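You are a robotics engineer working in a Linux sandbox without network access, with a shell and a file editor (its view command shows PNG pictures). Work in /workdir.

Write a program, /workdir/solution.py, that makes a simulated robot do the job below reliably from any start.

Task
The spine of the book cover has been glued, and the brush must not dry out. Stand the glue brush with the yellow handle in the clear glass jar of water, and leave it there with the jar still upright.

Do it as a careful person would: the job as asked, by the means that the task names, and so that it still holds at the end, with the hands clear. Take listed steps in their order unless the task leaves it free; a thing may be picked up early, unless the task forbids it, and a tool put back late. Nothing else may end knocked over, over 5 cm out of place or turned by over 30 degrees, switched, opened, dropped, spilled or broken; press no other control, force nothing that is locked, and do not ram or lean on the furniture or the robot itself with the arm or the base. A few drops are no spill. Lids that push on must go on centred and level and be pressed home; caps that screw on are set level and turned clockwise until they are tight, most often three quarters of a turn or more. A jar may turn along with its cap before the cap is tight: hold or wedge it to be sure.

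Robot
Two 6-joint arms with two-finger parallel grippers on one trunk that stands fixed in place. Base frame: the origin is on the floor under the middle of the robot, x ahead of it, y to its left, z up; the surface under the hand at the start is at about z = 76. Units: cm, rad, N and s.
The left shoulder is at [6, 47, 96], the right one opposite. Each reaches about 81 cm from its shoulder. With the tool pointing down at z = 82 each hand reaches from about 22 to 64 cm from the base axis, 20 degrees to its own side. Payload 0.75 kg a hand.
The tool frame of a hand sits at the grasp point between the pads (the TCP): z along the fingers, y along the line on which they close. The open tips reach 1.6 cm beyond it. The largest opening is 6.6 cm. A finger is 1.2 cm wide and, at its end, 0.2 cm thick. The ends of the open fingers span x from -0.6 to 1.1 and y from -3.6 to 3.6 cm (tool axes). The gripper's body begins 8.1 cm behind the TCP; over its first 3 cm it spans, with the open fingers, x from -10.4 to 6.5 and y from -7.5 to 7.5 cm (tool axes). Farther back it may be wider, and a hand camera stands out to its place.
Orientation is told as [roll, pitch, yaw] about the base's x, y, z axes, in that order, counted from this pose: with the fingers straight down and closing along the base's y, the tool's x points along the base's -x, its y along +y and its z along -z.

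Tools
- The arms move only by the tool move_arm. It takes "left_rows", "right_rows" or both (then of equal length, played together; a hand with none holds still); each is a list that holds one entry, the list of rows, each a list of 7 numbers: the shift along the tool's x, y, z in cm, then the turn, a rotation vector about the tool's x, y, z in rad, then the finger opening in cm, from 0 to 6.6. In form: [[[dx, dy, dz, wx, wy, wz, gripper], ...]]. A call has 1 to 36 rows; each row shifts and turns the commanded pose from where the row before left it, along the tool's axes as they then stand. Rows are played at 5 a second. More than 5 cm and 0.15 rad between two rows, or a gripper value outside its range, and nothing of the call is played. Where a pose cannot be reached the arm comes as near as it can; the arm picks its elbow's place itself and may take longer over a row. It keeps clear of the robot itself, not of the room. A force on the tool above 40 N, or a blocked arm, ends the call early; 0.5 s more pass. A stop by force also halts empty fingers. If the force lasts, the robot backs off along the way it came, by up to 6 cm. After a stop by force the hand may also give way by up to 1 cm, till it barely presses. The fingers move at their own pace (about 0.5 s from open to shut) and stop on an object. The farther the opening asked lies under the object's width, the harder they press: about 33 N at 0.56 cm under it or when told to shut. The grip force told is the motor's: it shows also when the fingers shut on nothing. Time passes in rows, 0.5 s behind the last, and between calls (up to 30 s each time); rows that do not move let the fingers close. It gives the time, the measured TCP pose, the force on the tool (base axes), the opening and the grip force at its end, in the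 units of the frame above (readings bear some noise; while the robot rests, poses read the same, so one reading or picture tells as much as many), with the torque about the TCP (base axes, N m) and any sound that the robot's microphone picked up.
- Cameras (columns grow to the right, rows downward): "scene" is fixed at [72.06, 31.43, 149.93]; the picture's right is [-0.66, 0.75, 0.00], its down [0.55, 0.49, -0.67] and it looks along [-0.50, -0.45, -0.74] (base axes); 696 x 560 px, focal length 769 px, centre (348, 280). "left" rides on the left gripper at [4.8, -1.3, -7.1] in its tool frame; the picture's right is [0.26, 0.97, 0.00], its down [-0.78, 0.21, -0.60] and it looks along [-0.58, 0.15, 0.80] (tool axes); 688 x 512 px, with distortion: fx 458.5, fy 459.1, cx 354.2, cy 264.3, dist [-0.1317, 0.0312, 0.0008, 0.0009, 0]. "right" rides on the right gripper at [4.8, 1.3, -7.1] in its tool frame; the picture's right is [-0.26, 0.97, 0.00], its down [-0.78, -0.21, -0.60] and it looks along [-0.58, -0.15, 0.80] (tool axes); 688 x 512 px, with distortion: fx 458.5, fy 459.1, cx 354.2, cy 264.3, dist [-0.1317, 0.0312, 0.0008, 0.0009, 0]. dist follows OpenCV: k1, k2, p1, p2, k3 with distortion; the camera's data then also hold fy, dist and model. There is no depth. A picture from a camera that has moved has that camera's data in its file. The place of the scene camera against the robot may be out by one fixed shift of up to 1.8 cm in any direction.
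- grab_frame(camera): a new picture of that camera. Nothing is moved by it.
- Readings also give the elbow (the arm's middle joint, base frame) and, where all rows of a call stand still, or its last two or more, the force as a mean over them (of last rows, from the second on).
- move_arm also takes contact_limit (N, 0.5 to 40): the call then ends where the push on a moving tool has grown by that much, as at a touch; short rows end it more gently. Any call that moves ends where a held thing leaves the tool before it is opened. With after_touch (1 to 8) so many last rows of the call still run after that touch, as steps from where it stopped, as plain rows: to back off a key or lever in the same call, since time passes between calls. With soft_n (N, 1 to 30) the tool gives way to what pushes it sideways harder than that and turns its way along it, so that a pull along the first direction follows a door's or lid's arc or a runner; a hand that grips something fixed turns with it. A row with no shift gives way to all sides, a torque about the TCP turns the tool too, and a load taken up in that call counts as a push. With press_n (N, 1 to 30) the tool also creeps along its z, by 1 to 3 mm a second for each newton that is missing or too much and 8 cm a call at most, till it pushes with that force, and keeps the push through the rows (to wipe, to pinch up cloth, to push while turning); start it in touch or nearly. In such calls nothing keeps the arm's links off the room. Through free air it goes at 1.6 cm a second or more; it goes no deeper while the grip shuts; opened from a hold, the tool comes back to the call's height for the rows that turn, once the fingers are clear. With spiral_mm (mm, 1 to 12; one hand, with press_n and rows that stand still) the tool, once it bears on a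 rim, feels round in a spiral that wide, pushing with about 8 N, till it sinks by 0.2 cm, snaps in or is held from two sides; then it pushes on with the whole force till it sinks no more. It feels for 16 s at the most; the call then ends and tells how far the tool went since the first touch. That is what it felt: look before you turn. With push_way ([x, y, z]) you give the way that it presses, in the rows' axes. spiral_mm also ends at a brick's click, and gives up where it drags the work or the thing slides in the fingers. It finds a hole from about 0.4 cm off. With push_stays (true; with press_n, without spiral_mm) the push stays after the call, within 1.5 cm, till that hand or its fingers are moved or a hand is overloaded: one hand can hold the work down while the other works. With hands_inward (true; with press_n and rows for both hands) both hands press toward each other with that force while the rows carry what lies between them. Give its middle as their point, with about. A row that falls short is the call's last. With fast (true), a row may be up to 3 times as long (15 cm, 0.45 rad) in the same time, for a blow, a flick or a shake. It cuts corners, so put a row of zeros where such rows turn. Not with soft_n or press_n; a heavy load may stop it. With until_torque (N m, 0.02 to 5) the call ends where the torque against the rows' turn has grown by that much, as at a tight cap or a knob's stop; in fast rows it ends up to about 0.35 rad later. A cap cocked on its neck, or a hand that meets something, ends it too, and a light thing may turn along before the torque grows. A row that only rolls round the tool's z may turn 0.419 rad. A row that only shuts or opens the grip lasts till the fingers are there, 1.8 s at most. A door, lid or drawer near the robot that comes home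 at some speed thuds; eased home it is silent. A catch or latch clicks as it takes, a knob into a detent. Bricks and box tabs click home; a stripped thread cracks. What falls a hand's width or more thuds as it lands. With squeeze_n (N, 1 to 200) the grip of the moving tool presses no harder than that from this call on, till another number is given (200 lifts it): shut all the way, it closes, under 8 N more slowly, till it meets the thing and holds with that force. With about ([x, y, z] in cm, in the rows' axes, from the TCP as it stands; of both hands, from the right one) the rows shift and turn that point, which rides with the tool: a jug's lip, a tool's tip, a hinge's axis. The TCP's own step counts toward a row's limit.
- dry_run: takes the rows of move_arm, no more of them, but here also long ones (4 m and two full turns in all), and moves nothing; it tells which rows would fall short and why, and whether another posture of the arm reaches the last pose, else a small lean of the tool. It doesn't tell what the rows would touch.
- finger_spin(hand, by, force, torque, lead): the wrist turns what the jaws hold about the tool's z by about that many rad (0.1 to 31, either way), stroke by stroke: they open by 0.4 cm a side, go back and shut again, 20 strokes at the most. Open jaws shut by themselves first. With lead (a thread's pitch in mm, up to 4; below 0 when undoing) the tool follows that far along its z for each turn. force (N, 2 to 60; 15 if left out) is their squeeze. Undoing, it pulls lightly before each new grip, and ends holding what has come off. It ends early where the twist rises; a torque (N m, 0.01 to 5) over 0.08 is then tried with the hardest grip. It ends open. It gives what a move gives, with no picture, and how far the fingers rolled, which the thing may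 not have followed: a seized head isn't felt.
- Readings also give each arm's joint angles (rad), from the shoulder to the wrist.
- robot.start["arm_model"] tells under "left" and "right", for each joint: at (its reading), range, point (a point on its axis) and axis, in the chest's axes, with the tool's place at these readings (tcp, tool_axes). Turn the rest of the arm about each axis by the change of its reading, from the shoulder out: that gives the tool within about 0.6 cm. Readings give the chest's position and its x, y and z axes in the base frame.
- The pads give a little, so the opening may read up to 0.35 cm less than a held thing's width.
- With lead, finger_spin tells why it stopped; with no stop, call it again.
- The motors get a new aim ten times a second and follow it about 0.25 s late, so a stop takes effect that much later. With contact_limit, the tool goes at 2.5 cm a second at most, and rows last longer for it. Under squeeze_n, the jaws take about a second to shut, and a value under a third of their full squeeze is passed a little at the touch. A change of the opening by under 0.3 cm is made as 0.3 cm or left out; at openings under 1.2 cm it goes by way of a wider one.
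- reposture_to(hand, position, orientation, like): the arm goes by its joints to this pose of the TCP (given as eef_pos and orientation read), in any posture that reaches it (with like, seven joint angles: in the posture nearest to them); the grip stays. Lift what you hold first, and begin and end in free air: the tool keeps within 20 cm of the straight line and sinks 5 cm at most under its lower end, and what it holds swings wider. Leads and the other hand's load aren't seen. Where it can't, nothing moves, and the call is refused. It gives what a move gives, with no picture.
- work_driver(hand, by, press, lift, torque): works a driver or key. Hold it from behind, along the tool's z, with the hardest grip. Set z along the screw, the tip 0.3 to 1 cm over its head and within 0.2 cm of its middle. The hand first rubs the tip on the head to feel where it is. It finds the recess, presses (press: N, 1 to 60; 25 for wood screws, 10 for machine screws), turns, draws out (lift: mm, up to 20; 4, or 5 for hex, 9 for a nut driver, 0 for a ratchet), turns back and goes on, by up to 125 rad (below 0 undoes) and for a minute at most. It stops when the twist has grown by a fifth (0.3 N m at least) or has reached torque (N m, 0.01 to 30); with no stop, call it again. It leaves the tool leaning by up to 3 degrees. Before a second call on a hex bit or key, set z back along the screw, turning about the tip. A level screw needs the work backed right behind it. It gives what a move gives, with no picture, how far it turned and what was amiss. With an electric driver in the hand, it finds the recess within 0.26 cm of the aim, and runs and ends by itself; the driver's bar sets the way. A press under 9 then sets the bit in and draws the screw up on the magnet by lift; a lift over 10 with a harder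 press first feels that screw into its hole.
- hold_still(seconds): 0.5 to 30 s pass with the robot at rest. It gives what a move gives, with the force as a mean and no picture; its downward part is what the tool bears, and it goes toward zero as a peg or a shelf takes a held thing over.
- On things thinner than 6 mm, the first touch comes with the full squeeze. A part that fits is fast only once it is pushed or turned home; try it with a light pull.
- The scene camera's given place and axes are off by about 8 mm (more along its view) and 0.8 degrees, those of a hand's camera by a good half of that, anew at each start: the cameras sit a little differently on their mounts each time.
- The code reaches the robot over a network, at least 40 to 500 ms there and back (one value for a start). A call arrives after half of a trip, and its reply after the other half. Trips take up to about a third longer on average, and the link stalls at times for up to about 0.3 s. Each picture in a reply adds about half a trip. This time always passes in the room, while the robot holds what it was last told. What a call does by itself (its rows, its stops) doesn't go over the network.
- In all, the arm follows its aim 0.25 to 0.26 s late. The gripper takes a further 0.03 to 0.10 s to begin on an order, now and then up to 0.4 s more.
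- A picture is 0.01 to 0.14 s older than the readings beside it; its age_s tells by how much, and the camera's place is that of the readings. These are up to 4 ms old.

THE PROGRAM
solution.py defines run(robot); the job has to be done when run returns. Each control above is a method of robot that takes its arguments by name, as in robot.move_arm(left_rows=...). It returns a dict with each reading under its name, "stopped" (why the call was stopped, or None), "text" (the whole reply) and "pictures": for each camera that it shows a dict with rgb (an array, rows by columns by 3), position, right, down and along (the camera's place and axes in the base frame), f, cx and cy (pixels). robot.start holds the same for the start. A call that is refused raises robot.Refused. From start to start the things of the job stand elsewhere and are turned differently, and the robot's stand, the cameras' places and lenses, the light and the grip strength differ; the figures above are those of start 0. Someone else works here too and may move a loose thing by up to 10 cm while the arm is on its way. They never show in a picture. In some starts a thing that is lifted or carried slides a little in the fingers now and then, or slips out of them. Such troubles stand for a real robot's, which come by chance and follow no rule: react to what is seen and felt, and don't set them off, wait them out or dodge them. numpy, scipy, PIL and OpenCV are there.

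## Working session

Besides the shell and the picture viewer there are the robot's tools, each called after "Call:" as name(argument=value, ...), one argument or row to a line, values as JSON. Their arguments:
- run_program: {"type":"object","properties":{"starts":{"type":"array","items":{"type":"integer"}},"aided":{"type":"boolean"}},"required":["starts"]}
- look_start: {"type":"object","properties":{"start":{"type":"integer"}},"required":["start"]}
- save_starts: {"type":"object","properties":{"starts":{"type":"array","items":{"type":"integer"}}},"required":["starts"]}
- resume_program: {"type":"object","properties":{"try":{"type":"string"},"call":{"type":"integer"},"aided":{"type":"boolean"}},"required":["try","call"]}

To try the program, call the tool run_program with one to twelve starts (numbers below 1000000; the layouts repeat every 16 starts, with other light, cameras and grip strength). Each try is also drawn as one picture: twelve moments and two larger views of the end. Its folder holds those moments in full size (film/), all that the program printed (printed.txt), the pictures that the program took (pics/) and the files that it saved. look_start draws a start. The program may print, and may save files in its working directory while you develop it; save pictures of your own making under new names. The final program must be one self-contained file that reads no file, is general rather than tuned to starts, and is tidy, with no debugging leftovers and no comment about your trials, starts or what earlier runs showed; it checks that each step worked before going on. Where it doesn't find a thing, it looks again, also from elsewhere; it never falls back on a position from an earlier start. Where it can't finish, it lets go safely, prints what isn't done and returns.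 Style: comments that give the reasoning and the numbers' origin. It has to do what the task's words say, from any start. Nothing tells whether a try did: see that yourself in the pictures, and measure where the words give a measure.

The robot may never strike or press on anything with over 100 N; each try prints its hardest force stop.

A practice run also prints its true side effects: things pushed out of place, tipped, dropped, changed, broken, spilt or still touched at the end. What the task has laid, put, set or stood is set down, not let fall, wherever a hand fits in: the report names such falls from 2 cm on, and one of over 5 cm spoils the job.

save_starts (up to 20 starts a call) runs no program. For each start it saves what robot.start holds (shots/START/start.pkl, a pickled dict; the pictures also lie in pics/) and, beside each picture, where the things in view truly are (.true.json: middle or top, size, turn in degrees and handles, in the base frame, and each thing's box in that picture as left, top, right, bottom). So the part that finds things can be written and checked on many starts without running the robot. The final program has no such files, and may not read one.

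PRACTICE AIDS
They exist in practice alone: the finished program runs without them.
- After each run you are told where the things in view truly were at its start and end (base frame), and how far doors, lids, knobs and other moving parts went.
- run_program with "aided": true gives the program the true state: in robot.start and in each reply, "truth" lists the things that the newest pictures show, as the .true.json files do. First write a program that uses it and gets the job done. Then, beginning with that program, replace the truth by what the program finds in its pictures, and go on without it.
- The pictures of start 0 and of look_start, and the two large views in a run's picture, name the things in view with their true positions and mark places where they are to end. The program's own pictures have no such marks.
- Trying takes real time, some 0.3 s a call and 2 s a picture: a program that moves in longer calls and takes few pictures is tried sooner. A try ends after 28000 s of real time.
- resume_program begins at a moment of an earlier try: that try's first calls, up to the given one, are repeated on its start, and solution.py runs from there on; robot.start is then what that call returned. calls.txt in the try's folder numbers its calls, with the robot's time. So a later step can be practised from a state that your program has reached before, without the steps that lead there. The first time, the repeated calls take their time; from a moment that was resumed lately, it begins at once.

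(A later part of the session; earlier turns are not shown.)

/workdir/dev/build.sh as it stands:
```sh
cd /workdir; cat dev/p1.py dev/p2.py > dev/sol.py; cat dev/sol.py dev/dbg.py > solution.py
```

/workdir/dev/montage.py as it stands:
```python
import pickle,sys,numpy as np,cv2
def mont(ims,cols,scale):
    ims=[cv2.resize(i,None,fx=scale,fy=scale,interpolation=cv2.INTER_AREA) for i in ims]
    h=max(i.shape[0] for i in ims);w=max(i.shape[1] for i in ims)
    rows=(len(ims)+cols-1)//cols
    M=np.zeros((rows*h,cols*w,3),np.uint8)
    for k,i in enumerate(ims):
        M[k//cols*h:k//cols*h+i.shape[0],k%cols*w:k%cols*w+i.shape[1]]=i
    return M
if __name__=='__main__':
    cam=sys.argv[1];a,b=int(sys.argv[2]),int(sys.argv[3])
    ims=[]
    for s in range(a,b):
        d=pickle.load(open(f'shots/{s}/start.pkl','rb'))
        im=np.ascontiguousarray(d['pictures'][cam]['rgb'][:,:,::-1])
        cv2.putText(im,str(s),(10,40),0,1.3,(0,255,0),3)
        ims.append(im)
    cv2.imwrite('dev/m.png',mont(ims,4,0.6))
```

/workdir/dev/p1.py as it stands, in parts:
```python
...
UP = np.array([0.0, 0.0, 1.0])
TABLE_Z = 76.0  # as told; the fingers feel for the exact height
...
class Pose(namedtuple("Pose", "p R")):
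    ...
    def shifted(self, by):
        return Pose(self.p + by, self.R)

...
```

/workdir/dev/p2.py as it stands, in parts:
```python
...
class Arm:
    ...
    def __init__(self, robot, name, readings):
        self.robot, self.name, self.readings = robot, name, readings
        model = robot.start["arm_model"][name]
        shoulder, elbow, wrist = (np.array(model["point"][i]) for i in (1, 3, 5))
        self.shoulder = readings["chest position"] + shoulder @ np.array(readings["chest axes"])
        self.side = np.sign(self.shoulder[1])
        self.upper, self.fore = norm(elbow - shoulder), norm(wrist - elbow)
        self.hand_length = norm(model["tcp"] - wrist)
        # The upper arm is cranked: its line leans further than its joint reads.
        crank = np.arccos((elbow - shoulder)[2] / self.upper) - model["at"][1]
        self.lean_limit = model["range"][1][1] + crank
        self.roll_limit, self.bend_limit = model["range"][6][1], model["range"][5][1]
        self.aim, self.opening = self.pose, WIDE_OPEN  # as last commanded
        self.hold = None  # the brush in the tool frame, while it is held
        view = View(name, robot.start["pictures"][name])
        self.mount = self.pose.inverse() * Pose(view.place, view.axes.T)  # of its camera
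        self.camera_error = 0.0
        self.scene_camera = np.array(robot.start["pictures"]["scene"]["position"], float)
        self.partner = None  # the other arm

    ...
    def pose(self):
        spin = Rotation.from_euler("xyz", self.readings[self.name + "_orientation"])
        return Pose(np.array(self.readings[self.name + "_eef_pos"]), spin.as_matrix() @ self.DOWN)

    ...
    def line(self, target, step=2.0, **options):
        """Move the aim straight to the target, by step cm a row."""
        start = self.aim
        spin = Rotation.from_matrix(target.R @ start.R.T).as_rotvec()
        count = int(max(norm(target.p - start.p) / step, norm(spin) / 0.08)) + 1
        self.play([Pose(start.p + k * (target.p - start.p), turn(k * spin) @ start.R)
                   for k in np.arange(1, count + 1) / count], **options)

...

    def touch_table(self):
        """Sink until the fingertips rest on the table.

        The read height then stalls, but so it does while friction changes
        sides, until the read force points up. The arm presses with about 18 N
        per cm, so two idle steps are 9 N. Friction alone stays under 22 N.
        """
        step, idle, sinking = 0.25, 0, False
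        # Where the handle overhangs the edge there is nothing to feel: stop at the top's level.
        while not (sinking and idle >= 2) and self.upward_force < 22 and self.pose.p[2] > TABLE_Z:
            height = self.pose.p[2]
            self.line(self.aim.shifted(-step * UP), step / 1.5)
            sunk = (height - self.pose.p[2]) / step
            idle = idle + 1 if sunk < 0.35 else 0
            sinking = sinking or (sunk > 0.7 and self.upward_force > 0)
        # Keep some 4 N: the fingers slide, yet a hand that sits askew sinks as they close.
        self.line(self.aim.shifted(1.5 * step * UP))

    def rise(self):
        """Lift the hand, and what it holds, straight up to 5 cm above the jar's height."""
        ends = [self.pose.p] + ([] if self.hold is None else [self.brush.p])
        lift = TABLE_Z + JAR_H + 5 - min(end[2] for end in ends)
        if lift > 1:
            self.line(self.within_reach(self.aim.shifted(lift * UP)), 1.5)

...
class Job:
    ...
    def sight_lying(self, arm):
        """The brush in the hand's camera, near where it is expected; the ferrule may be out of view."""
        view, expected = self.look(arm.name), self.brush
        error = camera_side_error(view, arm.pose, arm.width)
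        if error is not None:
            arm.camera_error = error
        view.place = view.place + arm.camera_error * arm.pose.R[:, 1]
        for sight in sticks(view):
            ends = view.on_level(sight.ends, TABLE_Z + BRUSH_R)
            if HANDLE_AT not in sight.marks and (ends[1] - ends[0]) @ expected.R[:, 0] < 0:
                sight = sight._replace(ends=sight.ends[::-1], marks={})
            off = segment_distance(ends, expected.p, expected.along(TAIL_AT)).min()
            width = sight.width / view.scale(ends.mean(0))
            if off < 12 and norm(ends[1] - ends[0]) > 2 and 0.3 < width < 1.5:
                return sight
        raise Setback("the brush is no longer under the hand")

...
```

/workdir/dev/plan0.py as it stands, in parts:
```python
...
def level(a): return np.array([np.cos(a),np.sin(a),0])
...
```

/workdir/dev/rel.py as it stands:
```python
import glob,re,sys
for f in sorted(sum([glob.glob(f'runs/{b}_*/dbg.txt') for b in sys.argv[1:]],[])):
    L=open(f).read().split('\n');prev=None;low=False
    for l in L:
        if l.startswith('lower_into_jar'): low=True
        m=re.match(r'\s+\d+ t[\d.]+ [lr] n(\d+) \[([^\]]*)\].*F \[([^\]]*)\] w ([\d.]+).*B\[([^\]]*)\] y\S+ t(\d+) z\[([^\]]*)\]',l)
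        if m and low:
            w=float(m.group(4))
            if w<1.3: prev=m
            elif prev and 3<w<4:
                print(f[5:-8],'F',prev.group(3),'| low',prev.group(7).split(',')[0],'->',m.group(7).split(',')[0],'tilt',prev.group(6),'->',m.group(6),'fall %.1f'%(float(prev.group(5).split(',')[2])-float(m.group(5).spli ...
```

```bash
cd /workdir && cat dev/ov.py; ls runs/013_start43/pics | head -40; ls runs/013_start42/pics | head -50
```

```text
# overlay sightings on run pictures:  ov.py cols scale run:n,n run:n ...   (n = dbg call number)
import sys,glob,cv2,os,json
sys.path.insert(0,'/workdir/dev')
from p1 import *
from montage import mont
def getpic(d,n):
    fs=[f for f in sorted(glob.glob(d+'/pics/*.png')) if not f.split('/')[-1].startswith('000')]
    ns=[int(l.split()[0]) for l in open(d+'/dbg.txt') if ' pic ' in l]
    f=fs[ns.index(n)];p=json.load(open(f[:-4]+'.json'));p['rgb']=cv2.imread(f)[:,:,::-1]
    return View(f[:-4].split('_')[-1],p)
if __name__=='__main__':
  cols=int(sys.argv[1]);sc=float(sys.argv[2]);ims=[]
  for a in sys.argv[3:]:
    r,ns=a.split(':')
    for n in ns.split(','):
        v=getpic('/workdir/runs/'+r,int(n));im=v.rgb[:,:,::-1].copy()
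        for s in list(sticks(v))[:1]:
            cv2.line(im,*[tuple(e.round().astype(int).tolist()) for e in s.ends],(0,255,0),1)
            for m in s.marks.values(): cv2.circle(im,tuple(m.round().astype(int).tolist()),6,(255,255,0),2)
        j=see_jar(v)
        if j:
            across = unit(np.cross(j.axis, v.place - j.foot));ax=frame(np.cross(across, j.axis), across).T
            for q in v.project(j.foot+JAR_OUTLINE[:,:3]@ax): cv2.circle(im,tuple(q.round().astype(int).tolist()),1,(0,255,0),-1)
            cv2.putText(im,f'{j.score:.2f}',(5,60),0,1,(0,255,0),2)
        cv2.putText(im,r+' '+n,(5,30),0,1,(0,255,0),2);ims.append(im)
  cv2.imwrite('/workdir/dev/m.png',mont(ims,cols,sc))
000_left.json
000_left.png
000_right.json
000_right.png
000_scene.json
000_scene.png
004_left.json
004_left.png
007_left.json
007_left.png
009_left.json
009_left.png
017_scene.json
017_scene.png
018_left.json
018_left.png
019_right.json
019_right.png
024_right.json
024_right.png
026_right.json
026_right.png
028_right.json
028_right.png
031_right.json
031_right.png
033_right.json
033_right.png
048_right.json
048_right.png
076_scene.json
076_scene.png
077_left.json
077_left.png
078_right.json
078_right.png
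082_left.json
082_left.png
085_left.json
085_left.png
000_left.json
000_left.png
000_right.json
000_right.png
000_scene.json
000_scene.png
004_right.json
004_right.png
006_right.json
006_right.png
009_right.json
009_right.png
011_right.json
011_right.png
019_scene.json
019_scene.png
020_left.json
020_left.png
021_right.json
021_right.png
026_right.json
026_right.png
028_right.json
028_right.png
030_right.json
030_right.png
033_right.json
033_right.png
035_right.json
035_right.png
047_right.json
047_right.png
056_scene.json
056_scene.png
057_left.json
057_left.png
058_right.json
058_right.png
063_right.json
063_right.png
065_right.json
065_right.png
067_right.json
067_right.png
070_right.json
070_right.png
072_right.json
072_right.png
084_right.json
084_right.png
```

```bash
cd /workdir && grep "pic right" runs/013_start42/dbg.txt | cut -c1-20 | tr '\n' ' '; python3 dev/ov.py 3 0.7 013_start43:73,80,184 013_start42:38,58,67 2>&1 | tail -1
```

```text
  3 pic right B[31.2   5 pic right B[31.2   7 pic right B[31.2   9 pic right B[29.4   17 pic right B[29.   20 pic right B[29.   22 pic right B[29.   24 pic right B[29.   26 pic right B[29.   28 pic right B[29.   38 pic right B[29.   47 pic right B[29.   50 pic right B[29.   52 pic right B[29.   54 pic right B[29.   56 pic right B[29.   58 pic right B[29.   68 pic right B[29. ValueError: 67 is not in list
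```

```bash
cd /workdir && python3 dev/ov.py 3 0.7 013_start43:73,80,184 013_start42:38,58,68 2>&1 | tail -1; sed -n '/^  58 /,/^  71 /p' runs/013_start42/dbg.txt | cut -c1-200
```

```text
  58 pic right B[29.2, -23.8, 76.4] y161.0 t0 z[76.0, 76.8] J[32.2, 11.6, 80.8] t0
camera_side_error -0.19
fit_lying c[ 29.05 -23.72  76.18] tip[ 20.15 -21.    76.18] yaw163 el0 rel[13.38 -1.68  0.37] misfit 2.7 marks [6.0, 2.2]
  59 t100.6 r n2 [33.17, -24.69, 78.78] lag [0.35 0.09 0.46] F [4.0, 2.9, 5.3] w 3.6   B[29.2, -23.8, 76.4] y161.0 t0 z[76.0, 76.8] J[32.2, 11.6, 80.8] t0
  60 t101.8 r n2 [33.14, -24.7, 78.55] lag [0.32 0.08 0.48] F [3.9, 2.6, 6.3] w 3.6   B[29.2, -23.8, 76.4] y161.0 t0 z[76.0, 76.8] J[32.2, 11.6, 80.8] t0
  61 t103.0 r n2 [33.14, -24.71, 78.28] lag [0.32 0.07 0.46] F [3.6, 2.6, 5.6] w 3.6   B[29.2, -23.8, 76.4] y161.0 t0 z[76.0, 76.8] J[32.2, 11.6, 80.8] t0
  62 t104.1 r n2 [33.16, -24.7, 78.08] lag [0.34 0.08 0.51] F [2.1, 2.1, 5.8] w 3.6   B[29.2, -23.8, 76.4] y161.0 t0 z[76.0, 76.8] J[32.2, 11.6, 80.8] t0
  63 t105.3 r n2 [33.11, -24.74, 77.81] lag [0.29 0.04 0.49] F [1.6, 1.3, 5.7] w 3.6   B[29.2, -23.8, 76.4] y161.0 t0 z[76.0, 76.8] J[32.2, 11.6, 80.8] t0
  64 t106.5 r n2 [33.11, -24.77, 77.71] lag [0.29 0.01 0.64] F [0.2, -0.4, 11.7] w 3.6   B[29.2, -23.8, 76.4] y161.0 t0 z[76.0, 76.8] J[32.2, 11.6, 80.8] t0
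  65 t107.6 r n2 [33.13, -24.75, 77.71] lag [0.31 0.03 0.89] F [-1.8, -2.0, 18.4] w 3.65   B[29.2, -23.8, 76.4] y161.0 t0 z[76.0, 76.8] J[32.2, 11.6, 80.8] t0
  66 t108.8 r n2 [33.15, -24.74, 77.7] lag [0.33 0.04 1.13] F [-4.5, -4.1, 25.1] w 3.7   B[29.2, -23.8, 76.4] y161.0 t0 z[76.0, 76.8] J[32.2, 11.6, 80.8] t0
  67 t109.7 r n1 [33.14, -24.74, 77.7] lag [0.32 0.04 0.76] F [-0.4, -0.8, 18.5] w 3.7   B[29.2, -23.8, 76.4] y161.0 t0 z[76.0, 76.8] J[32.2, 11.6, 80.8] t0
  68 pic right B[29.2, -23.8, 76.4] y161.0 t0 z[76.0, 76.8] J[32.2, 11.6, 80.8] t0
camera_side_error -0.15
fit_lying c[ 28.95 -23.84  76.11] tip[ 20.06 -21.14  76.11] yaw163 el0 rel[13.37 -0.41  0.37] misfit 3.4 marks [6.0]
  69 t112.2 r n5 [33.09, -25.21, 77.69] lag [ 0.27 -0.43  0.75] F [-2.5, -6.2, 18.4] w 0.72   B[29.3, -23.7, 76.4] y159.0 t1 z[76.0, 76.8] J[32.2, 11.6, 80.8] t0
  70 t114.9 r n10 [32.69, -25.11, 89.97] lag [-0.13 -0.33 -1.05] F [-0.7, -1.0, -9.7] w 0.7   B[28.6, -23.5, 88.5] y160.0 t3 z[87.6, 89.4] J[32.2, 11.6, 80.8] t0
  71 t119.3 r n18 [34.89, 12.92, 103.24] lag [ 0.31 -0.35 -0.42] F [-6.4, -21.5, -3.5] w 0.67   B[34.7, 13.1, 98.3] y-152.0 t77 z[89.1, 107.5] J[32.2, 11.6, 80.8] t0
```

View /workdir/dev/m.png

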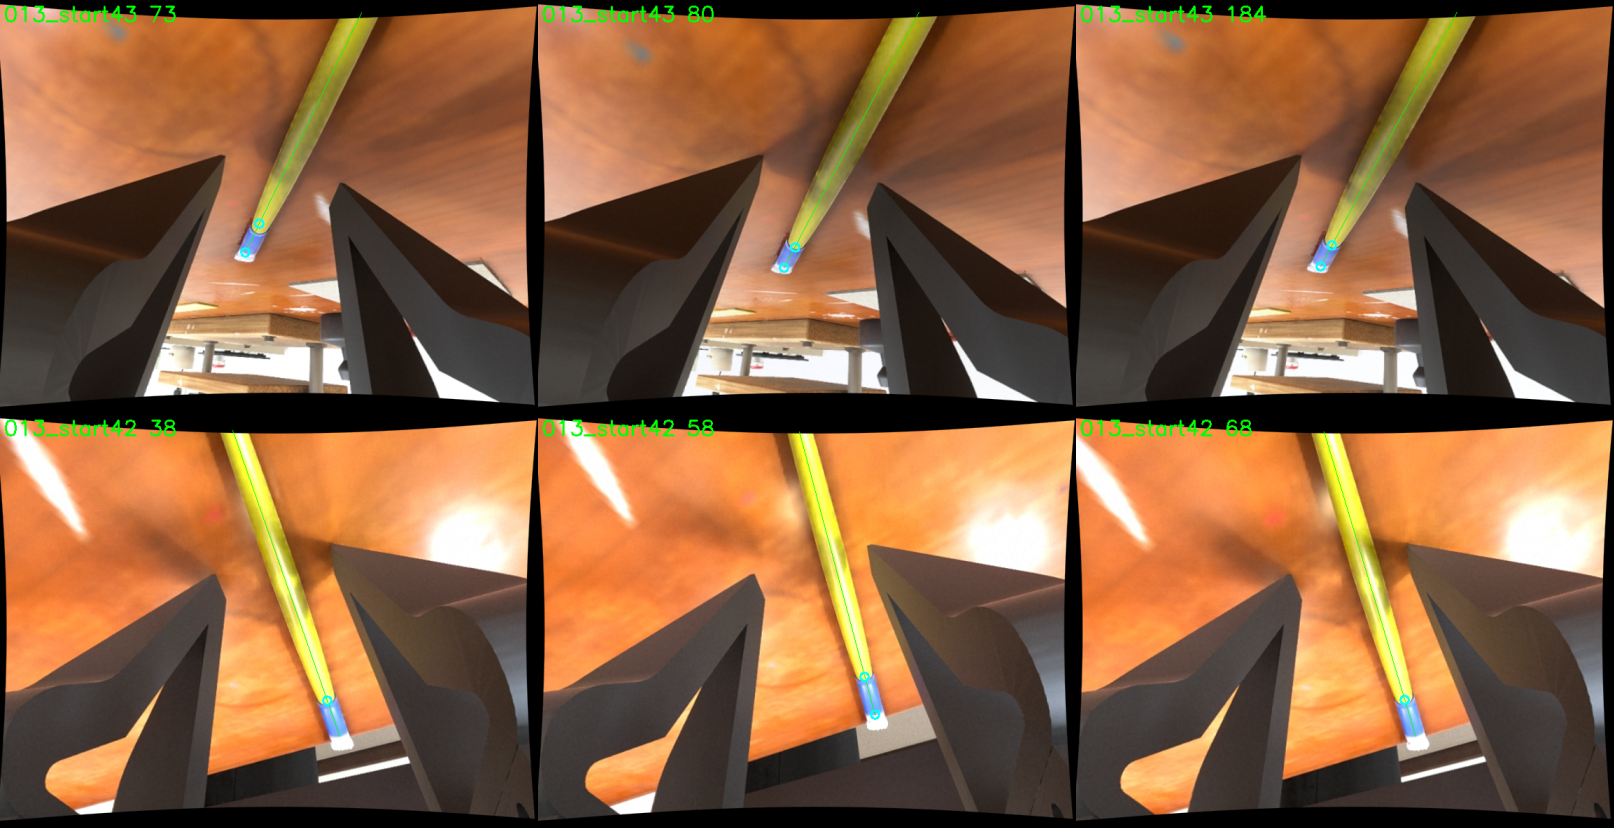

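```bash
cd /workdir && for d in runs/013_* runs/012_*; do echo -n "$d: "; grep "camera_side_error\|^pick_up" $d/dbg.txt | sed 's/pick_up \(.\).*/|\1/; s/camera_side_error //' | tr '\n' ' '; echo; done; sed -n '/^  73 /,/^  81 /p' runs/013_start43/dbg.txt | cut -c1-200
```

```text
runs/013_start27: |l 0.3 0.33 0.34 0.55 0.48 0.33 
runs/013_start32: |r -0.2 -0.23 -0.12 -0.14 -0.12 -0.15 
runs/013_start33: |l 0.25 0.21 None None None 0.12 
runs/013_start34: |r -0.26 None -0.39 -0.45 -0.47 -0.45 
runs/013_start35: |r -0.07 -0.06 -0.06 -0.06 -0.02 |r -0.08 -0.1 -0.03 -0.06 -0.03 -0.06 
runs/013_start38: |r -0.2 -0.31 None None None None 
runs/013_start39: |r -0.28 -0.27 -0.44 -0.39 -0.37 -0.33 
runs/013_start41: |l 0.04 0.09 0.07 0.05 0.08 0.08 |l 0.03 0.02 0.08 0.06 0.09 0.12 
runs/013_start42: |r -0.08 -0.11 -0.27 None |r -0.47 None -0.35 -0.41 -0.16 -0.16 |r -0.42 None -0.38 -0.52 -0.19 -0.15 
runs/013_start43: |l -0.14 -0.27 -0.23 |r 0.07 0.01 0.05 0.05 0.04 0.02 |l -0.22 -0.2 None -0.23 -0.0 -1.08 |l -0.18 -0.22 -0.2 -0.21 None -1.09 |l -0.24 -0.26 -0.24 -0.2 -0.23 -1.11 |l -0.24 -0.25 -0.23 -0.15 None -1.09 |l -0.23 -0.25 -0.22 -0.2 -0.21 None 
runs/013_start46: |l None None None None None None 
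runs/013_start47: |l 0.14 0.17 0.12 |r -0.23 None None None None None 
runs/012_start11: |l 0.1 |l 0.13 0.09 0.09 None 0.05 0.08 
runs/012_start14: |l None -0.11 -0.09 -0.11 |l -0.12 -0.09 -0.09 -0.09 -0.08 -0.13 
runs/012_start17: |l -0.01 -0.13 -0.07 None None -0.12 
runs/012_start18: |r 0.1 0.04 0.06 0.03 0.04 0.08 
runs/012_start20: |r -0.78 -0.71 -0.86 -0.88 |r -0.77 -0.86 -0.98 -0.86 -0.93 None 
runs/012_start22: |r -0.23 -0.25 -0.27 -0.19 -0.01 None 
runs/012_start23: |r 0.39 0.38 0.35 0.36 0.38 0.35 
runs/012_start24: |r 0.55 0.46 0.52 0.53 0.47 0.53 
runs/012_start27: |l 0.31 0.3 0.31 0.61 None 0.33 |l 0.33 0.33 0.36 |l 0.33 0.29 0.31 0.32 0.3 0.32 
runs/012_start29: |r -0.16 -0.17 -0.18 |r -0.19 -0.18 -0.26 -0.19 -0.23 -0.22 
runs/012_start31: |l -0.78 -0.83 -0.79 -0.78 -0.78 -0.8 
runs/012_start9: |l 0.38 0.33 0.32 0.59 None None 
  73 pic left B[46.0, -11.3, 76.4] y-58.0 t0 z[76.0, 76.8] J[50.7, 39.0, 80.8] t0
camera_side_error -0.0
fit_lying c[ 46.7  -12.12  76.7 ] tip[ 51.99 -19.77  76.7 ] yaw-55 el0 rel[12.77 -1.23  0.35] misfit 1.5 marks [6.0, 2.2]
  74 t131.7 l n2 [44.02, -8.9, 78.38] lag [ 0.19  0.36 -0.22] F [-15.4, 22.3, 6.0] w 3.6   B[46.0, -11.3, 76.4] y-58.0 t0 z[76.0, 76.8] J[50.7, 39.0, 80.8] t0
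  75 t132.9 l n2 [44.05, -8.92, 78.18] lag [ 0.22  0.34 -0.17] F [-14.2, 21.7, 6.1] w 3.6   B[46.0, -11.3, 76.4] y-58.0 t0 z[76.0, 76.8] J[50.7, 39.0, 80.8] t0
  76 t134.1 l n2 [44.09, -8.99, 78.05] lag [ 0.26  0.27 -0.05] F [-14.7, 21.4, 7.4] w 3.6   B[46.0, -11.3, 76.4] y-58.0 t0 z[76.0, 76.8] J[50.7, 39.0, 80.8] t0
  77 t135.4 l n2 [44.14, -9.07, 78.08] lag [0.31 0.19 0.23] F [-15.6, 22.0, 9.1] w 3.6   B[46.0, -11.3, 76.4] y-58.0 t0 z[76.0, 76.8] J[50.7, 39.0, 80.8] t0
  78 t136.6 l n2 [44.17, -9.12, 78.08] lag [0.34 0.14 0.48] F [-12.8, 19.3, 10.0] w 3.6   B[46.0, -11.3, 76.4] y-58.0 t0 z[76.0, 76.8] J[50.7, 39.0, 80.8] t0
  79 t137.6 l n1 [44.19, -9.1, 78.08] lag [0.36 0.16 0.11] F [-16.9, 25.3, 6.4] w 3.6   B[46.0, -11.3, 76.4] y-58.0 t0 z[76.0, 76.8] J[50.7, 39.0, 80.8] t0
  80 pic left B[46.0, -11.3, 76.4] y-58.0 t0 z[76.0, 76.8] J[50.7, 39.0, 80.8] t0
camera_side_error -1.08
fit_lying c[ 46.62 -12.38  76.34] tip[ 51.91 -20.03  76.34] yaw-55 el0 rel[12.79 -0.7   0.11] misfit 7.3 marks [6.0, 2.2]
>>> Setback: the brush has moved.
  81 t139.6 l n3 [44.2, -9.11, 78.08] lag [0.37 0.15 0.11] F [-15.2, 22.5, 7.3] w 3.6   B[46.0, -11.3, 76.4] y-58.0 t0 z[76.0, 76.8] J[50.7, 39.0, 80.8] t0
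```

```bash
cd /workdir && python3 - <<'E'
p1=open('dev/p1.py').read();p2=open('dev/p2.py').read()
def rep(s,a,b):
    assert s.count(a)==1,(s.count(a),a)
    return s.replace(a,b)
p2=rep(p2,"        self.camera_error = 0.0\n","        self.camera_errors = []  # measurements of how far it sits off sideways\n")
p2=rep(p2,'''            arm.camera_error = error
        view.place = view.place + arm.camera_error * arm.pose.R[:, 1]
''','''            arm.camera_errors.append(error)
        # The median, because near the table a fingertip's shadow can pass for the finger.
        view.place = view.place + np.median(arm.camera_errors or 0) * arm.pose.R[:, 1]
''')
a=p2.index("    def touch_table(self):");b=p2.index("    def rise(self):")
p2=p2[:a]+'''    def touch_table(self):
        """Sink until the fingertips rest on the table.

        The read height then stalls, but so it does while friction changes
        sides, until the read force points up. The arm presses with 10 to 27 N
        per cm, so two idle steps are gentle. Friction alone stays under 22 N.
        """
        step, idle, pressed, sinking = 0.25, 0, 0.0, False
        # Where the handle overhangs the edge there is nothing to feel: stop at the top's level.
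        while not (sinking and idle >= 2) and self.upward_force < 22 and self.pose.p[2] > TABLE_Z:
            height = self.pose.p[2]
            self.line(self.aim.shifted(-step * UP), step / 1.5)
            sunk = height - self.pose.p[2]
            idle = idle + 1 if sunk < 0.35 * step else 0
            pressed += step - sunk
            if sunk > 0.7 * step and self.upward_force > 0:
                pressed, sinking = 0.0, True
        # Keep 1 mm of the press: the fingers slide, yet a hand that sits askew sinks as they close.
        self.line(self.aim.shifted(max(pressed - 0.1, 0) * UP))

'''+p2[b:]
open('dev/p1.py','w').write(p1);open('dev/p2.py','w').write(p2)
E
sh dev/build.sh; python3 dev/rel.py 013
```

```text
013_start27 F -9.6, -1.0, 5.0 | low 76.4 -> 76.2 tilt 79 -> 57 fall 1.4
013_start32 F -3.8, -7.2, 6.2 | low 76.3 -> 76.2 tilt 80 -> 56 fall 1.5
013_start33 F -2.8, 3.2, 5.8 | low 76.3 -> 76.2 tilt 69 -> 56 fall 0.9
013_start34 F 2.6, 2.6, 4.1 | low 76.4 -> 76.2 tilt 80 -> 57 fall 1.4
013_start35 F -7.9, -20.9, 6.0 | low 76.5 -> 76.2 tilt 80 -> 57 fall 1.6
013_start38 F -4.5, -10.5, 6.0 | low 76.6 -> 76.3 tilt 90 -> 91 fall 0.2
013_start39 F 3.3, 3.9, 4.3 | low 76.4 -> 76.2 tilt 80 -> 57 fall 1.4
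013_start41 F 0.2, 2.1, 5.1 | low 76.5 -> 76.2 tilt 71 -> 56 fall 1.3
013_start42 F -4.7, -12.7, 7.6 | low 76.3 -> 76.2 tilt 69 -> 56 fall 0.9
013_start43 F 2.1, 2.2, 7.3 | low 76.3 -> 76.2 tilt 70 -> 56 fall 0.9
013_start46 F -1.1, 10.7, 14.6 | low 76.3 -> 76.2 tilt 67 -> 56 fall 0.8
013_start47 F -11.3, -20.5, 6.2 | low 76.5 -> 76.2 tilt 80 -> 56 fall 1.5
```

Call:
run_program(
  starts=[42,43,48,49,50,52,53,56,58,59,60,61],
  aided=true,
)

```text
start 42: the program ran to its end; ended at 80 s after 51 calls; force stops 0; side effects: none; picture: runs/014_start42/film.png
truly, at the start (base frame, cm): glue brush middle [31.2, -14.0, 76.4], turned 165.0 degrees; water jar middle [32.2, 11.6, 80.8], turned 114.0 degrees; bone folder middle [55.4, 10.2, 76.3], turned -78.0 degrees; glue pot middle [55.5, 28.5, 78.3], turned -90.0 degrees; eraser middle [53.0, -9.0, 76.6], turned -65.0 degrees; pencil middle [58.5, -7.5, 76.4], turned -96.0 degrees; grey board middle [54.5, -25.5, 76.1], turned -4.0 degrees
truly, at the end (base frame, cm): glue brush middle [34.3, 12.0, 84.2], turned -165.0 degrees; water jar middle [32.2, 11.6, 80.8], turned 114.0 degrees; ruler middle [53.0, -66.0, 76.1], turned -88.0 degrees; grey board middle [54.5, -25.5, 76.1], turned -4.0 degrees; press screw middle [74.5, -66.9, 101.7], turned to 0.0 degrees (shut 0.0, open 2925.0); iron weight middle [67.8, -38.8, 79.9], turned -90.0 degrees
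truly, parts that move: press screw turns from 0 (shut) to 2925 (open) degrees: 0 at the start, 0 to 0 on the way, 0 at the end
Done: the brush stands in the upright jar.

start 43: the program ran to its end; ended at 132 s after 80 calls; force stops 0; side effects: none; picture: runs/014_start43/film.png
truly, at the start (base frame, cm): glue brush middle [35.0, -4.5, 76.4], turned 122.0 degrees; water jar middle [50.7, 39.0, 80.8], turned -111.0 degrees; glue pot middle [65.5, 38.5, 78.3], turned -90.0 degrees; sponge middle [66.5, 53.0, 77.5]; eraser middle [63.0, 1.0, 76.6], turned -65.0 degrees
truly, at the end (base frame, cm): glue brush middle [50.2, 37.0, 84.2], turned 83.0 degrees; water jar middle [50.7, 39.0, 80.8], turned -111.0 degrees; sponge middle [66.5, 53.0, 77.5]; glue pot middle [65.5, 38.5, 78.3], turned -90.0 degrees; cotton rag middle [64.6, 67.4, 77.0], its own corners [[68.4, 71.8, 76.1], [73.7, 65.5, 76.1], [58.1, 59.3, 76.1], [60.7, 70.1, 76.5]], 64% lying open
Setback: the brush slipped out of the fingers.
Done: the brush stands in the upright jar.

start 48: the program ran to its end; ended at 94 s after 66 calls; force stops 0; side effects: none; picture: runs/014_start48/film.png
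truly, at the start (base frame, cm): glue brush middle [38.4, -13.3, 76.4], turned -157.0 degrees; water jar middle [43.3, 13.0, 80.8], turned 11.0 degrees; bone folder middle [60.4, 10.2, 76.3], turned -78.0 degrees; glue pot middle [60.5, 28.5, 78.3], turned -90.0 degrees; eraser middle [58.0, -9.0, 76.6], turned -65.0 degrees
truly, at the end (base frame, cm): glue brush middle [45.0, 14.2, 84.1], turned -147.0 degrees; water jar middle [43.3, 13.0, 80.8], turned 11.0 degrees; glue pot middle [60.5, 28.5, 78.3], turned -90.0 degrees; sponge middle [61.5, 43.0, 77.5]; bone folder middle [60.4, 10.2, 76.3], turned -78.0 degrees; foil sheet middle [72.4, 26.5, 76.1], its own corners [[67.6, 34.0, 76.1], [67.3, 19.1, 76.0], [77.3, 18.9, 76.0], [77.5, 33.9, 76.1]], 100% lying open; ruler middle [58.0, -66.0, 76.1], turned -88.0 degrees; cotton rag middle [59.6, 57.4, 77.0], its own corners [[63.4, 61.8, 76.1], [68.7, 55.5, 76.1], [53.1, 49.3, 76.1], [55.7, 60.1, 76.5]], 64% lying open
truly, parts that move: front board turns from 90 (shut) to 0 (open) degrees: 0 at the start, 0 to 0 on the way, 0 at the end
Setback: the brush has moved.
Done: the brush stands in the upright jar.

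start 49: the program ran to its end; ended at 133 s after 73 calls; force stops 0; side effects: none; picture: runs/014_start49/film.png
truly, at the start (base frame, cm): glue brush middle [30.3, -6.2, 76.4], turned -27.0 degrees; water jar middle [44.0, 9.5, 80.8], turned -46.0 degrees; eraser middle [53.0, -9.0, 76.6], turned -65.0 degrees; bone folder middle [55.5, 10.2, 76.3], turned -78.0 degrees; pencil middle [58.5, -7.5, 76.4], turned -96.0 degrees; grey board middle [54.5, -25.5, 76.1], turned -4.0 degrees; glue pot middle [55.5, 28.5, 78.3], turned -90.0 degrees
truly, at the end (base frame, cm): glue brush middle [42.4, 8.2, 84.2], turned 40.0 degrees; water jar middle [44.0, 9.5, 80.8], turned -46.0 degrees; eraser middle [53.0, -9.0, 76.6], turned -65.0 degrees; pencil middle [58.5, -7.5, 76.4], turned -96.0 degrees; cotton rag middle [54.6, 57.4, 77.0], its own corners [[58.4, 61.8, 76.1], [63.7, 55.4, 76.1], [48.1, 49.3, 76.1], [50.7, 60.1, 76.5]], 64% lying open; bone folder middle [55.5, 10.2, 76.3], turned -78.0 degrees; sponge middle [56.5, 43.0, 77.5]; glue pot middle [55.5, 28.5, 78.3], turned -90.0 degrees
truly, parts that move: front board turns from 90 (shut) to 0 (open) degrees: 0 at the start, 0 to 0 on the way, 0 at the end
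Setback: the brush has moved.
Done: the brush stands in the upright jar.

start 50: the program ran to its end; ended at 126 s after 68 calls; force stops 0; side effects: none; picture: runs/014_start50/film.png
truly, at the start (base frame, cm): glue brush middle [29.6, -10.0, 76.4], turned 10.0 degrees; water jar middle [40.3, 6.3, 80.8], turned 122.0 degrees; glue pot middle [55.5, 18.5, 78.3], turned -90.0 degrees; bone folder middle [55.4, 0.2, 76.3], turned -78.0 degrees; sponge middle [56.5, 33.0, 77.5]; eraser middle [53.0, -19.0, 76.6], turned -65.0 degrees; foil sheet middle [67.4, 16.4, 76.1], its own corners [[62.6, 24.0, 76.1], [62.3, 9.0, 76.0], [72.3, 8.9, 76.0], [72.6, 23.8, 76.1]], 100% lying open
truly, at the end (base frame, cm): glue brush middle [42.3, 7.0, 84.1], turned -159.0 degrees; water jar middle [40.3, 6.3, 80.8], turned 122.0 degrees; glue pot middle [55.5, 18.5, 78.3], turned -90.0 degrees; sponge middle [56.5, 33.0, 77.5]; foil sheet middle [67.4, 16.4, 76.1], its own corners [[62.6, 24.0, 76.1], [62.3, 9.0, 76.0], [72.3, 8.9, 76.0], [72.6, 23.8, 76.1]], 100% lying open; cotton rag middle [54.6, 47.4, 77.0], its own corners [[58.4, 51.8, 76.1], [63.7, 45.4, 76.1], [48.1, 39.3, 76.1], [50.7, 50.1, 76.5]], 64% lying open; bone folder middle [55.4, 0.2, 76.3], turned -78.0 degrees; grey board middle [54.5, -35.5, 76.1], turned -4.0 degrees; ruler middle [53.0, -76.0, 76.1], turned -88.0 degrees; iron weight middle [67.8, -48.8, 79.9], turned -90.0 degrees
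truly, parts that move: cover spine turns from 90 (shut) to 0 (open) degrees: -0 at the start, -0 to -0 on the way, -0 at the end; front board turns from 90 (shut) to 0 (open) degrees: 0 at the start, 0 to 0 on the way, 0 at the end
Setback: the brush has moved.
Done: the brush stands in the upright jar.

start 52: the program ran to its end; ended at 67 s after 48 calls; force stops 0; side effects: none; picture: runs/014_start52/film.png
truly, at the start (base frame, cm): glue brush middle [48.1, -17.6, 76.4], turned -93.0 degrees; water jar middle [42.2, 6.9, 80.8], turned -78.0 degrees; bone folder middle [65.5, 10.2, 76.3], turned -78.0 degrees; eraser middle [63.0, -9.0, 76.6], turned -65.0 degrees; glue pot middle [65.5, 28.5, 78.3], turned -90.0 degrees
truly, at the end (base frame, cm): glue brush middle [44.1, 7.8, 84.1], turned -154.0 degrees; water jar middle [42.2, 6.9, 80.8], turned -78.0 degrees; bone folder middle [65.5, 10.2, 76.3], turned -78.0 degrees; ruler middle [63.0, -66.0, 76.1], turned -88.0 degrees
truly, parts that move: cover spine turns from 90 (shut) to 0 (open) degrees: -0 at the start, -0 to -0 on the way, -0 at the end
Done: the brush stands in the upright jar.

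start 53: the program ran to its end; ended at 116 s after 67 calls; force stops 0; side effects: none; picture: runs/014_start53/film.png
truly, at the start (base frame, cm): glue brush middle [42.0, -13.6, 76.4], turned 78.0 degrees; water jar middle [42.8, 11.9, 80.8], turned 99.0 degrees; eraser middle [63.0, 1.0, 76.6], turned -65.0 degrees; bone folder middle [65.4, 20.2, 76.3], turned -78.0 degrees; grey board middle [64.5, -15.5, 76.1], turned -4.0 degrees
truly, at the end (base frame, cm): glue brush middle [44.7, 12.7, 84.2], turned -153.0 degrees; water jar middle [42.8, 11.9, 80.8], turned 99.0 degrees; bone folder middle [65.4, 20.2, 76.3], turned -78.0 degrees; glue pot middle [65.5, 38.5, 78.3], turned -90.0 degrees; ruler middle [63.0, -56.0, 76.1], turned -88.0 degrees; sponge middle [66.5, 53.0, 77.5]; foil sheet middle [77.4, 36.5, 76.1], its own corners [[72.6, 44.0, 76.1], [72.3, 29.1, 76.0], [82.3, 28.9, 76.0], [82.5, 43.9, 76.1]], 100% lying open; eraser middle [63.0, 1.0, 76.6], turned -65.0 degrees; pencil middle [68.5, 2.5, 76.4], turned -96.0 degrees
Setback: the brush has moved.
Done: the brush stands in the upright jar.

start 56: the program ran to its end; ended at 83 s after 50 calls; force stops 0; side effects: none; picture: runs/014_start56/film.png
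truly, at the start (base frame, cm): glue brush middle [40.4, -39.3, 76.4], turned 155.0 degrees; water jar middle [35.5, -3.4, 80.8], turned -42.0 degrees; glue pot middle [55.5, -1.5, 78.3], turned -90.0 degrees; eraser middle [53.0, -39.0, 76.6], turned -65.0 degrees; sponge middle [56.5, 13.0, 77.5]; grey board middle [54.5, -55.5, 76.1], turned -4.0 degrees; bone folder middle [55.4, -19.8, 76.3], turned -78.0 degrees; pencil middle [58.5, -37.5, 76.4], turned -96.0 degrees
truly, at the end (base frame, cm): glue brush middle [37.5, -4.0, 84.1], turned 162.0 degrees; water jar middle [35.5, -3.4, 80.8], turned -42.0 degrees; grey board middle [54.5, -55.5, 76.1], turned -4.0 degrees; sponge middle [56.5, 13.0, 77.5]; eraser middle [53.0, -39.0, 76.6], turned -65.0 degrees; cotton rag middle [54.6, 27.4, 77.0], its own corners [[58.4, 31.8, 76.1], [63.7, 25.5, 76.1], [48.1, 19.3, 76.1], [50.7, 30.1, 76.5]], 64% lying open; glue pot middle [55.5, -1.5, 78.3], turned -90.0 degrees; pencil middle [58.5, -37.5, 76.4], turned -96.0 degrees; iron weight middle [67.8, -68.8, 79.9], turned -90.0 degrees
truly, parts that move: fifth signature turns from 0 (shut) to 175 (open) degrees: -0 at the start, -0 to -0 on the way, -0 at the end; third signature turns from 0 (shut) to 175 (open) degrees: -0 at the start, -0 to -0 on the way, -0 at the end; fourth signature turns from 0 (shut) to 175 (open) degrees: -0 at the start, -0 to -0 on the way, -0 at the end; cover spine turns from 90 (shut) to 0 (open) degrees: -0 at the start, -0 to -0 on the way, -0 at the end; second signature turns from 0 (shut) to 175 (open) degrees: -0 at the start, -0 to -0 on the way, -0 at the end; front board turns from 90 (shut) to 0 (open) degrees: 0 at the start, 0 to 0 on the way, 0 at the end
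Done: the brush stands in the upright jar.

start 58: the program ran to its end; ended at 77 s after 51 calls; force stops 0; side effects: none; picture: runs/014_start58/film.png
truly, at the start (base frame, cm): glue brush middle [31.2, -14.0, 76.4], turned 165.0 degrees; water jar middle [32.2, 11.6, 80.8], turned 114.0 degrees; grey board middle [54.5, -25.5, 76.1], turned -4.0 degrees; eraser middle [53.0, -9.0, 76.6], turned -65.0 degrees; pencil middle [58.5, -7.5, 76.4], turned -96.0 degrees; bone folder middle [55.5, 10.2, 76.3], turned -78.0 degrees; iron weight middle [67.8, -38.8, 79.9], turned -90.0 degrees
truly, at the end (base frame, cm): glue brush middle [33.9, 12.8, 84.1], turned -147.0 degrees; water jar middle [32.2, 11.6, 80.8], turned 114.0 degrees; glue pot middle [55.5, 28.5, 78.3], turned -90.0 degrees; ruler middle [53.0, -66.0, 76.1], turned -88.0 degrees; bone folder middle [55.5, 10.2, 76.3], turned -78.0 degrees; grey board middle [54.5, -25.5, 76.1], turned -4.0 degrees; iron weight middle [67.8, -38.8, 79.9], turned -90.0 degrees
Done: the brush stands in the upright jar.

start 59: the program ran to its end; ended at 172 s after 116 calls; force stops 0; side effects: none; picture: runs/014_start59/film.png
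truly, at the start (base frame, cm): glue brush middle [35.0, -4.5, 76.4], turned 122.0 degrees; water jar middle [50.7, 39.0, 80.8], turned -111.0 degrees; glue pot middle [65.5, 38.5, 78.3], turned -90.0 degrees; eraser middle [63.0, 1.0, 76.6], turned -65.0 degrees
truly, at the end (base frame, cm): glue brush middle [51.8, 37.2, 84.1], turned 119.0 degrees; water jar middle [50.7, 39.0, 80.8], turned -111.0 degrees; sponge middle [66.5, 53.0, 77.5]; glue pot middle [65.5, 38.5, 78.3], turned -90.0 degrees; cotton rag middle [64.6, 67.4, 77.0], its own corners [[68.4, 71.8, 76.1], [73.7, 65.4, 76.1], [58.1, 59.3, 76.1], [60.7, 70.1, 76.5]], 64% lying open
Setback: the brush has moved.
Done: the brush stands in the upright jar.

start 60: the program ran to its end; ended at 72 s after 47 calls; force stops 0; side effects: none; picture: runs/014_start60/film.png
truly, at the start (base frame, cm): glue brush middle [31.9, -10.4, 76.4], turned -24.0 degrees; water jar middle [42.0, 6.4, 80.8], turned 60.0 degrees; bone folder middle [60.4, 5.2, 76.3], turned -78.0 degrees; glue pot middle [60.5, 23.5, 78.3], turned -90.0 degrees; eraser middle [58.0, -14.0, 76.6], turned -65.0 degrees
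truly, at the end (base frame, cm): glue brush middle [43.8, 7.5, 84.1], turned -149.0 degrees; water jar middle [42.0, 6.4, 80.8], turned 60.0 degrees; ruler middle [58.0, -71.0, 76.1], turned -88.0 degrees; grey board middle [59.5, -30.5, 76.1], turned -4.0 degrees
truly, parts that move: front board turns from 90 (shut) to 0 (open) degrees: 0 at the start, 0 to 0 on the way, 0 at the end
Done: the brush stands in the upright jar.

start 61: the program ran to its end; ended at 68 s after 51 calls; force stops 0; side effects: none; picture: runs/014_start61/film.png
truly, at the start (base frame, cm): glue brush middle [36.4, -13.9, 76.4], turned -67.0 degrees; water jar middle [39.2, 11.3, 80.8], turned -16.0 degrees; grey board middle [54.5, -15.5, 76.1], turned -4.0 degrees; eraser middle [53.0, 1.0, 76.6], turned -65.0 degrees; bone folder middle [55.4, 20.2, 76.3], turned -78.0 degrees; pencil middle [58.5, 2.5, 76.4], turned -96.0 degrees; glue pot middle [55.5, 38.5, 78.3], turned -90.0 degrees
truly, at the end (base frame, cm): glue brush middle [40.9, 12.5, 84.2], turned -150.0 degrees; water jar middle [39.2, 11.3, 80.8], turned -16.0 degrees; grey board middle [54.5, -15.5, 76.1], turned -4.0 degrees; eraser middle [53.0, 1.0, 76.6], turned -65.0 degrees; sponge middle [56.5, 53.0, 77.5]; glue pot middle [55.5, 38.5, 78.3], turned -90.0 degrees; cotton rag middle [54.6, 67.4, 77.0], its own corners [[58.4, 71.8, 76.1], [63.7, 65.5, 76.1], [48.1, 59.3, 76.1], [50.7, 70.1, 76.5]], 64% lying open; pencil middle [58.5, 2.5, 76.4], turned -96.0 degrees; iron weight middle [67.8, -28.8, 79.9], turned -90.0 degrees
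truly, parts that move: press platen slides from 0 (shut) to 65 (open) mm: 0 at the start, 0 to 0 on the way, 0 at the end; press screw turns from 0 (shut) to 2925 (open) degrees: 0 at the start, 0 to 0 on the way, 0 at the end; cover spine turns from 90 (shut) to 0 (open) degrees: -0 at the start, -0 to -0 on the way, -0 at the end; front board turns from 90 (shut) to 0 (open) degrees: 0 at the start, 0 to 0 on the way, 0 at the end
Done: the brush stands in the upright jar.
```

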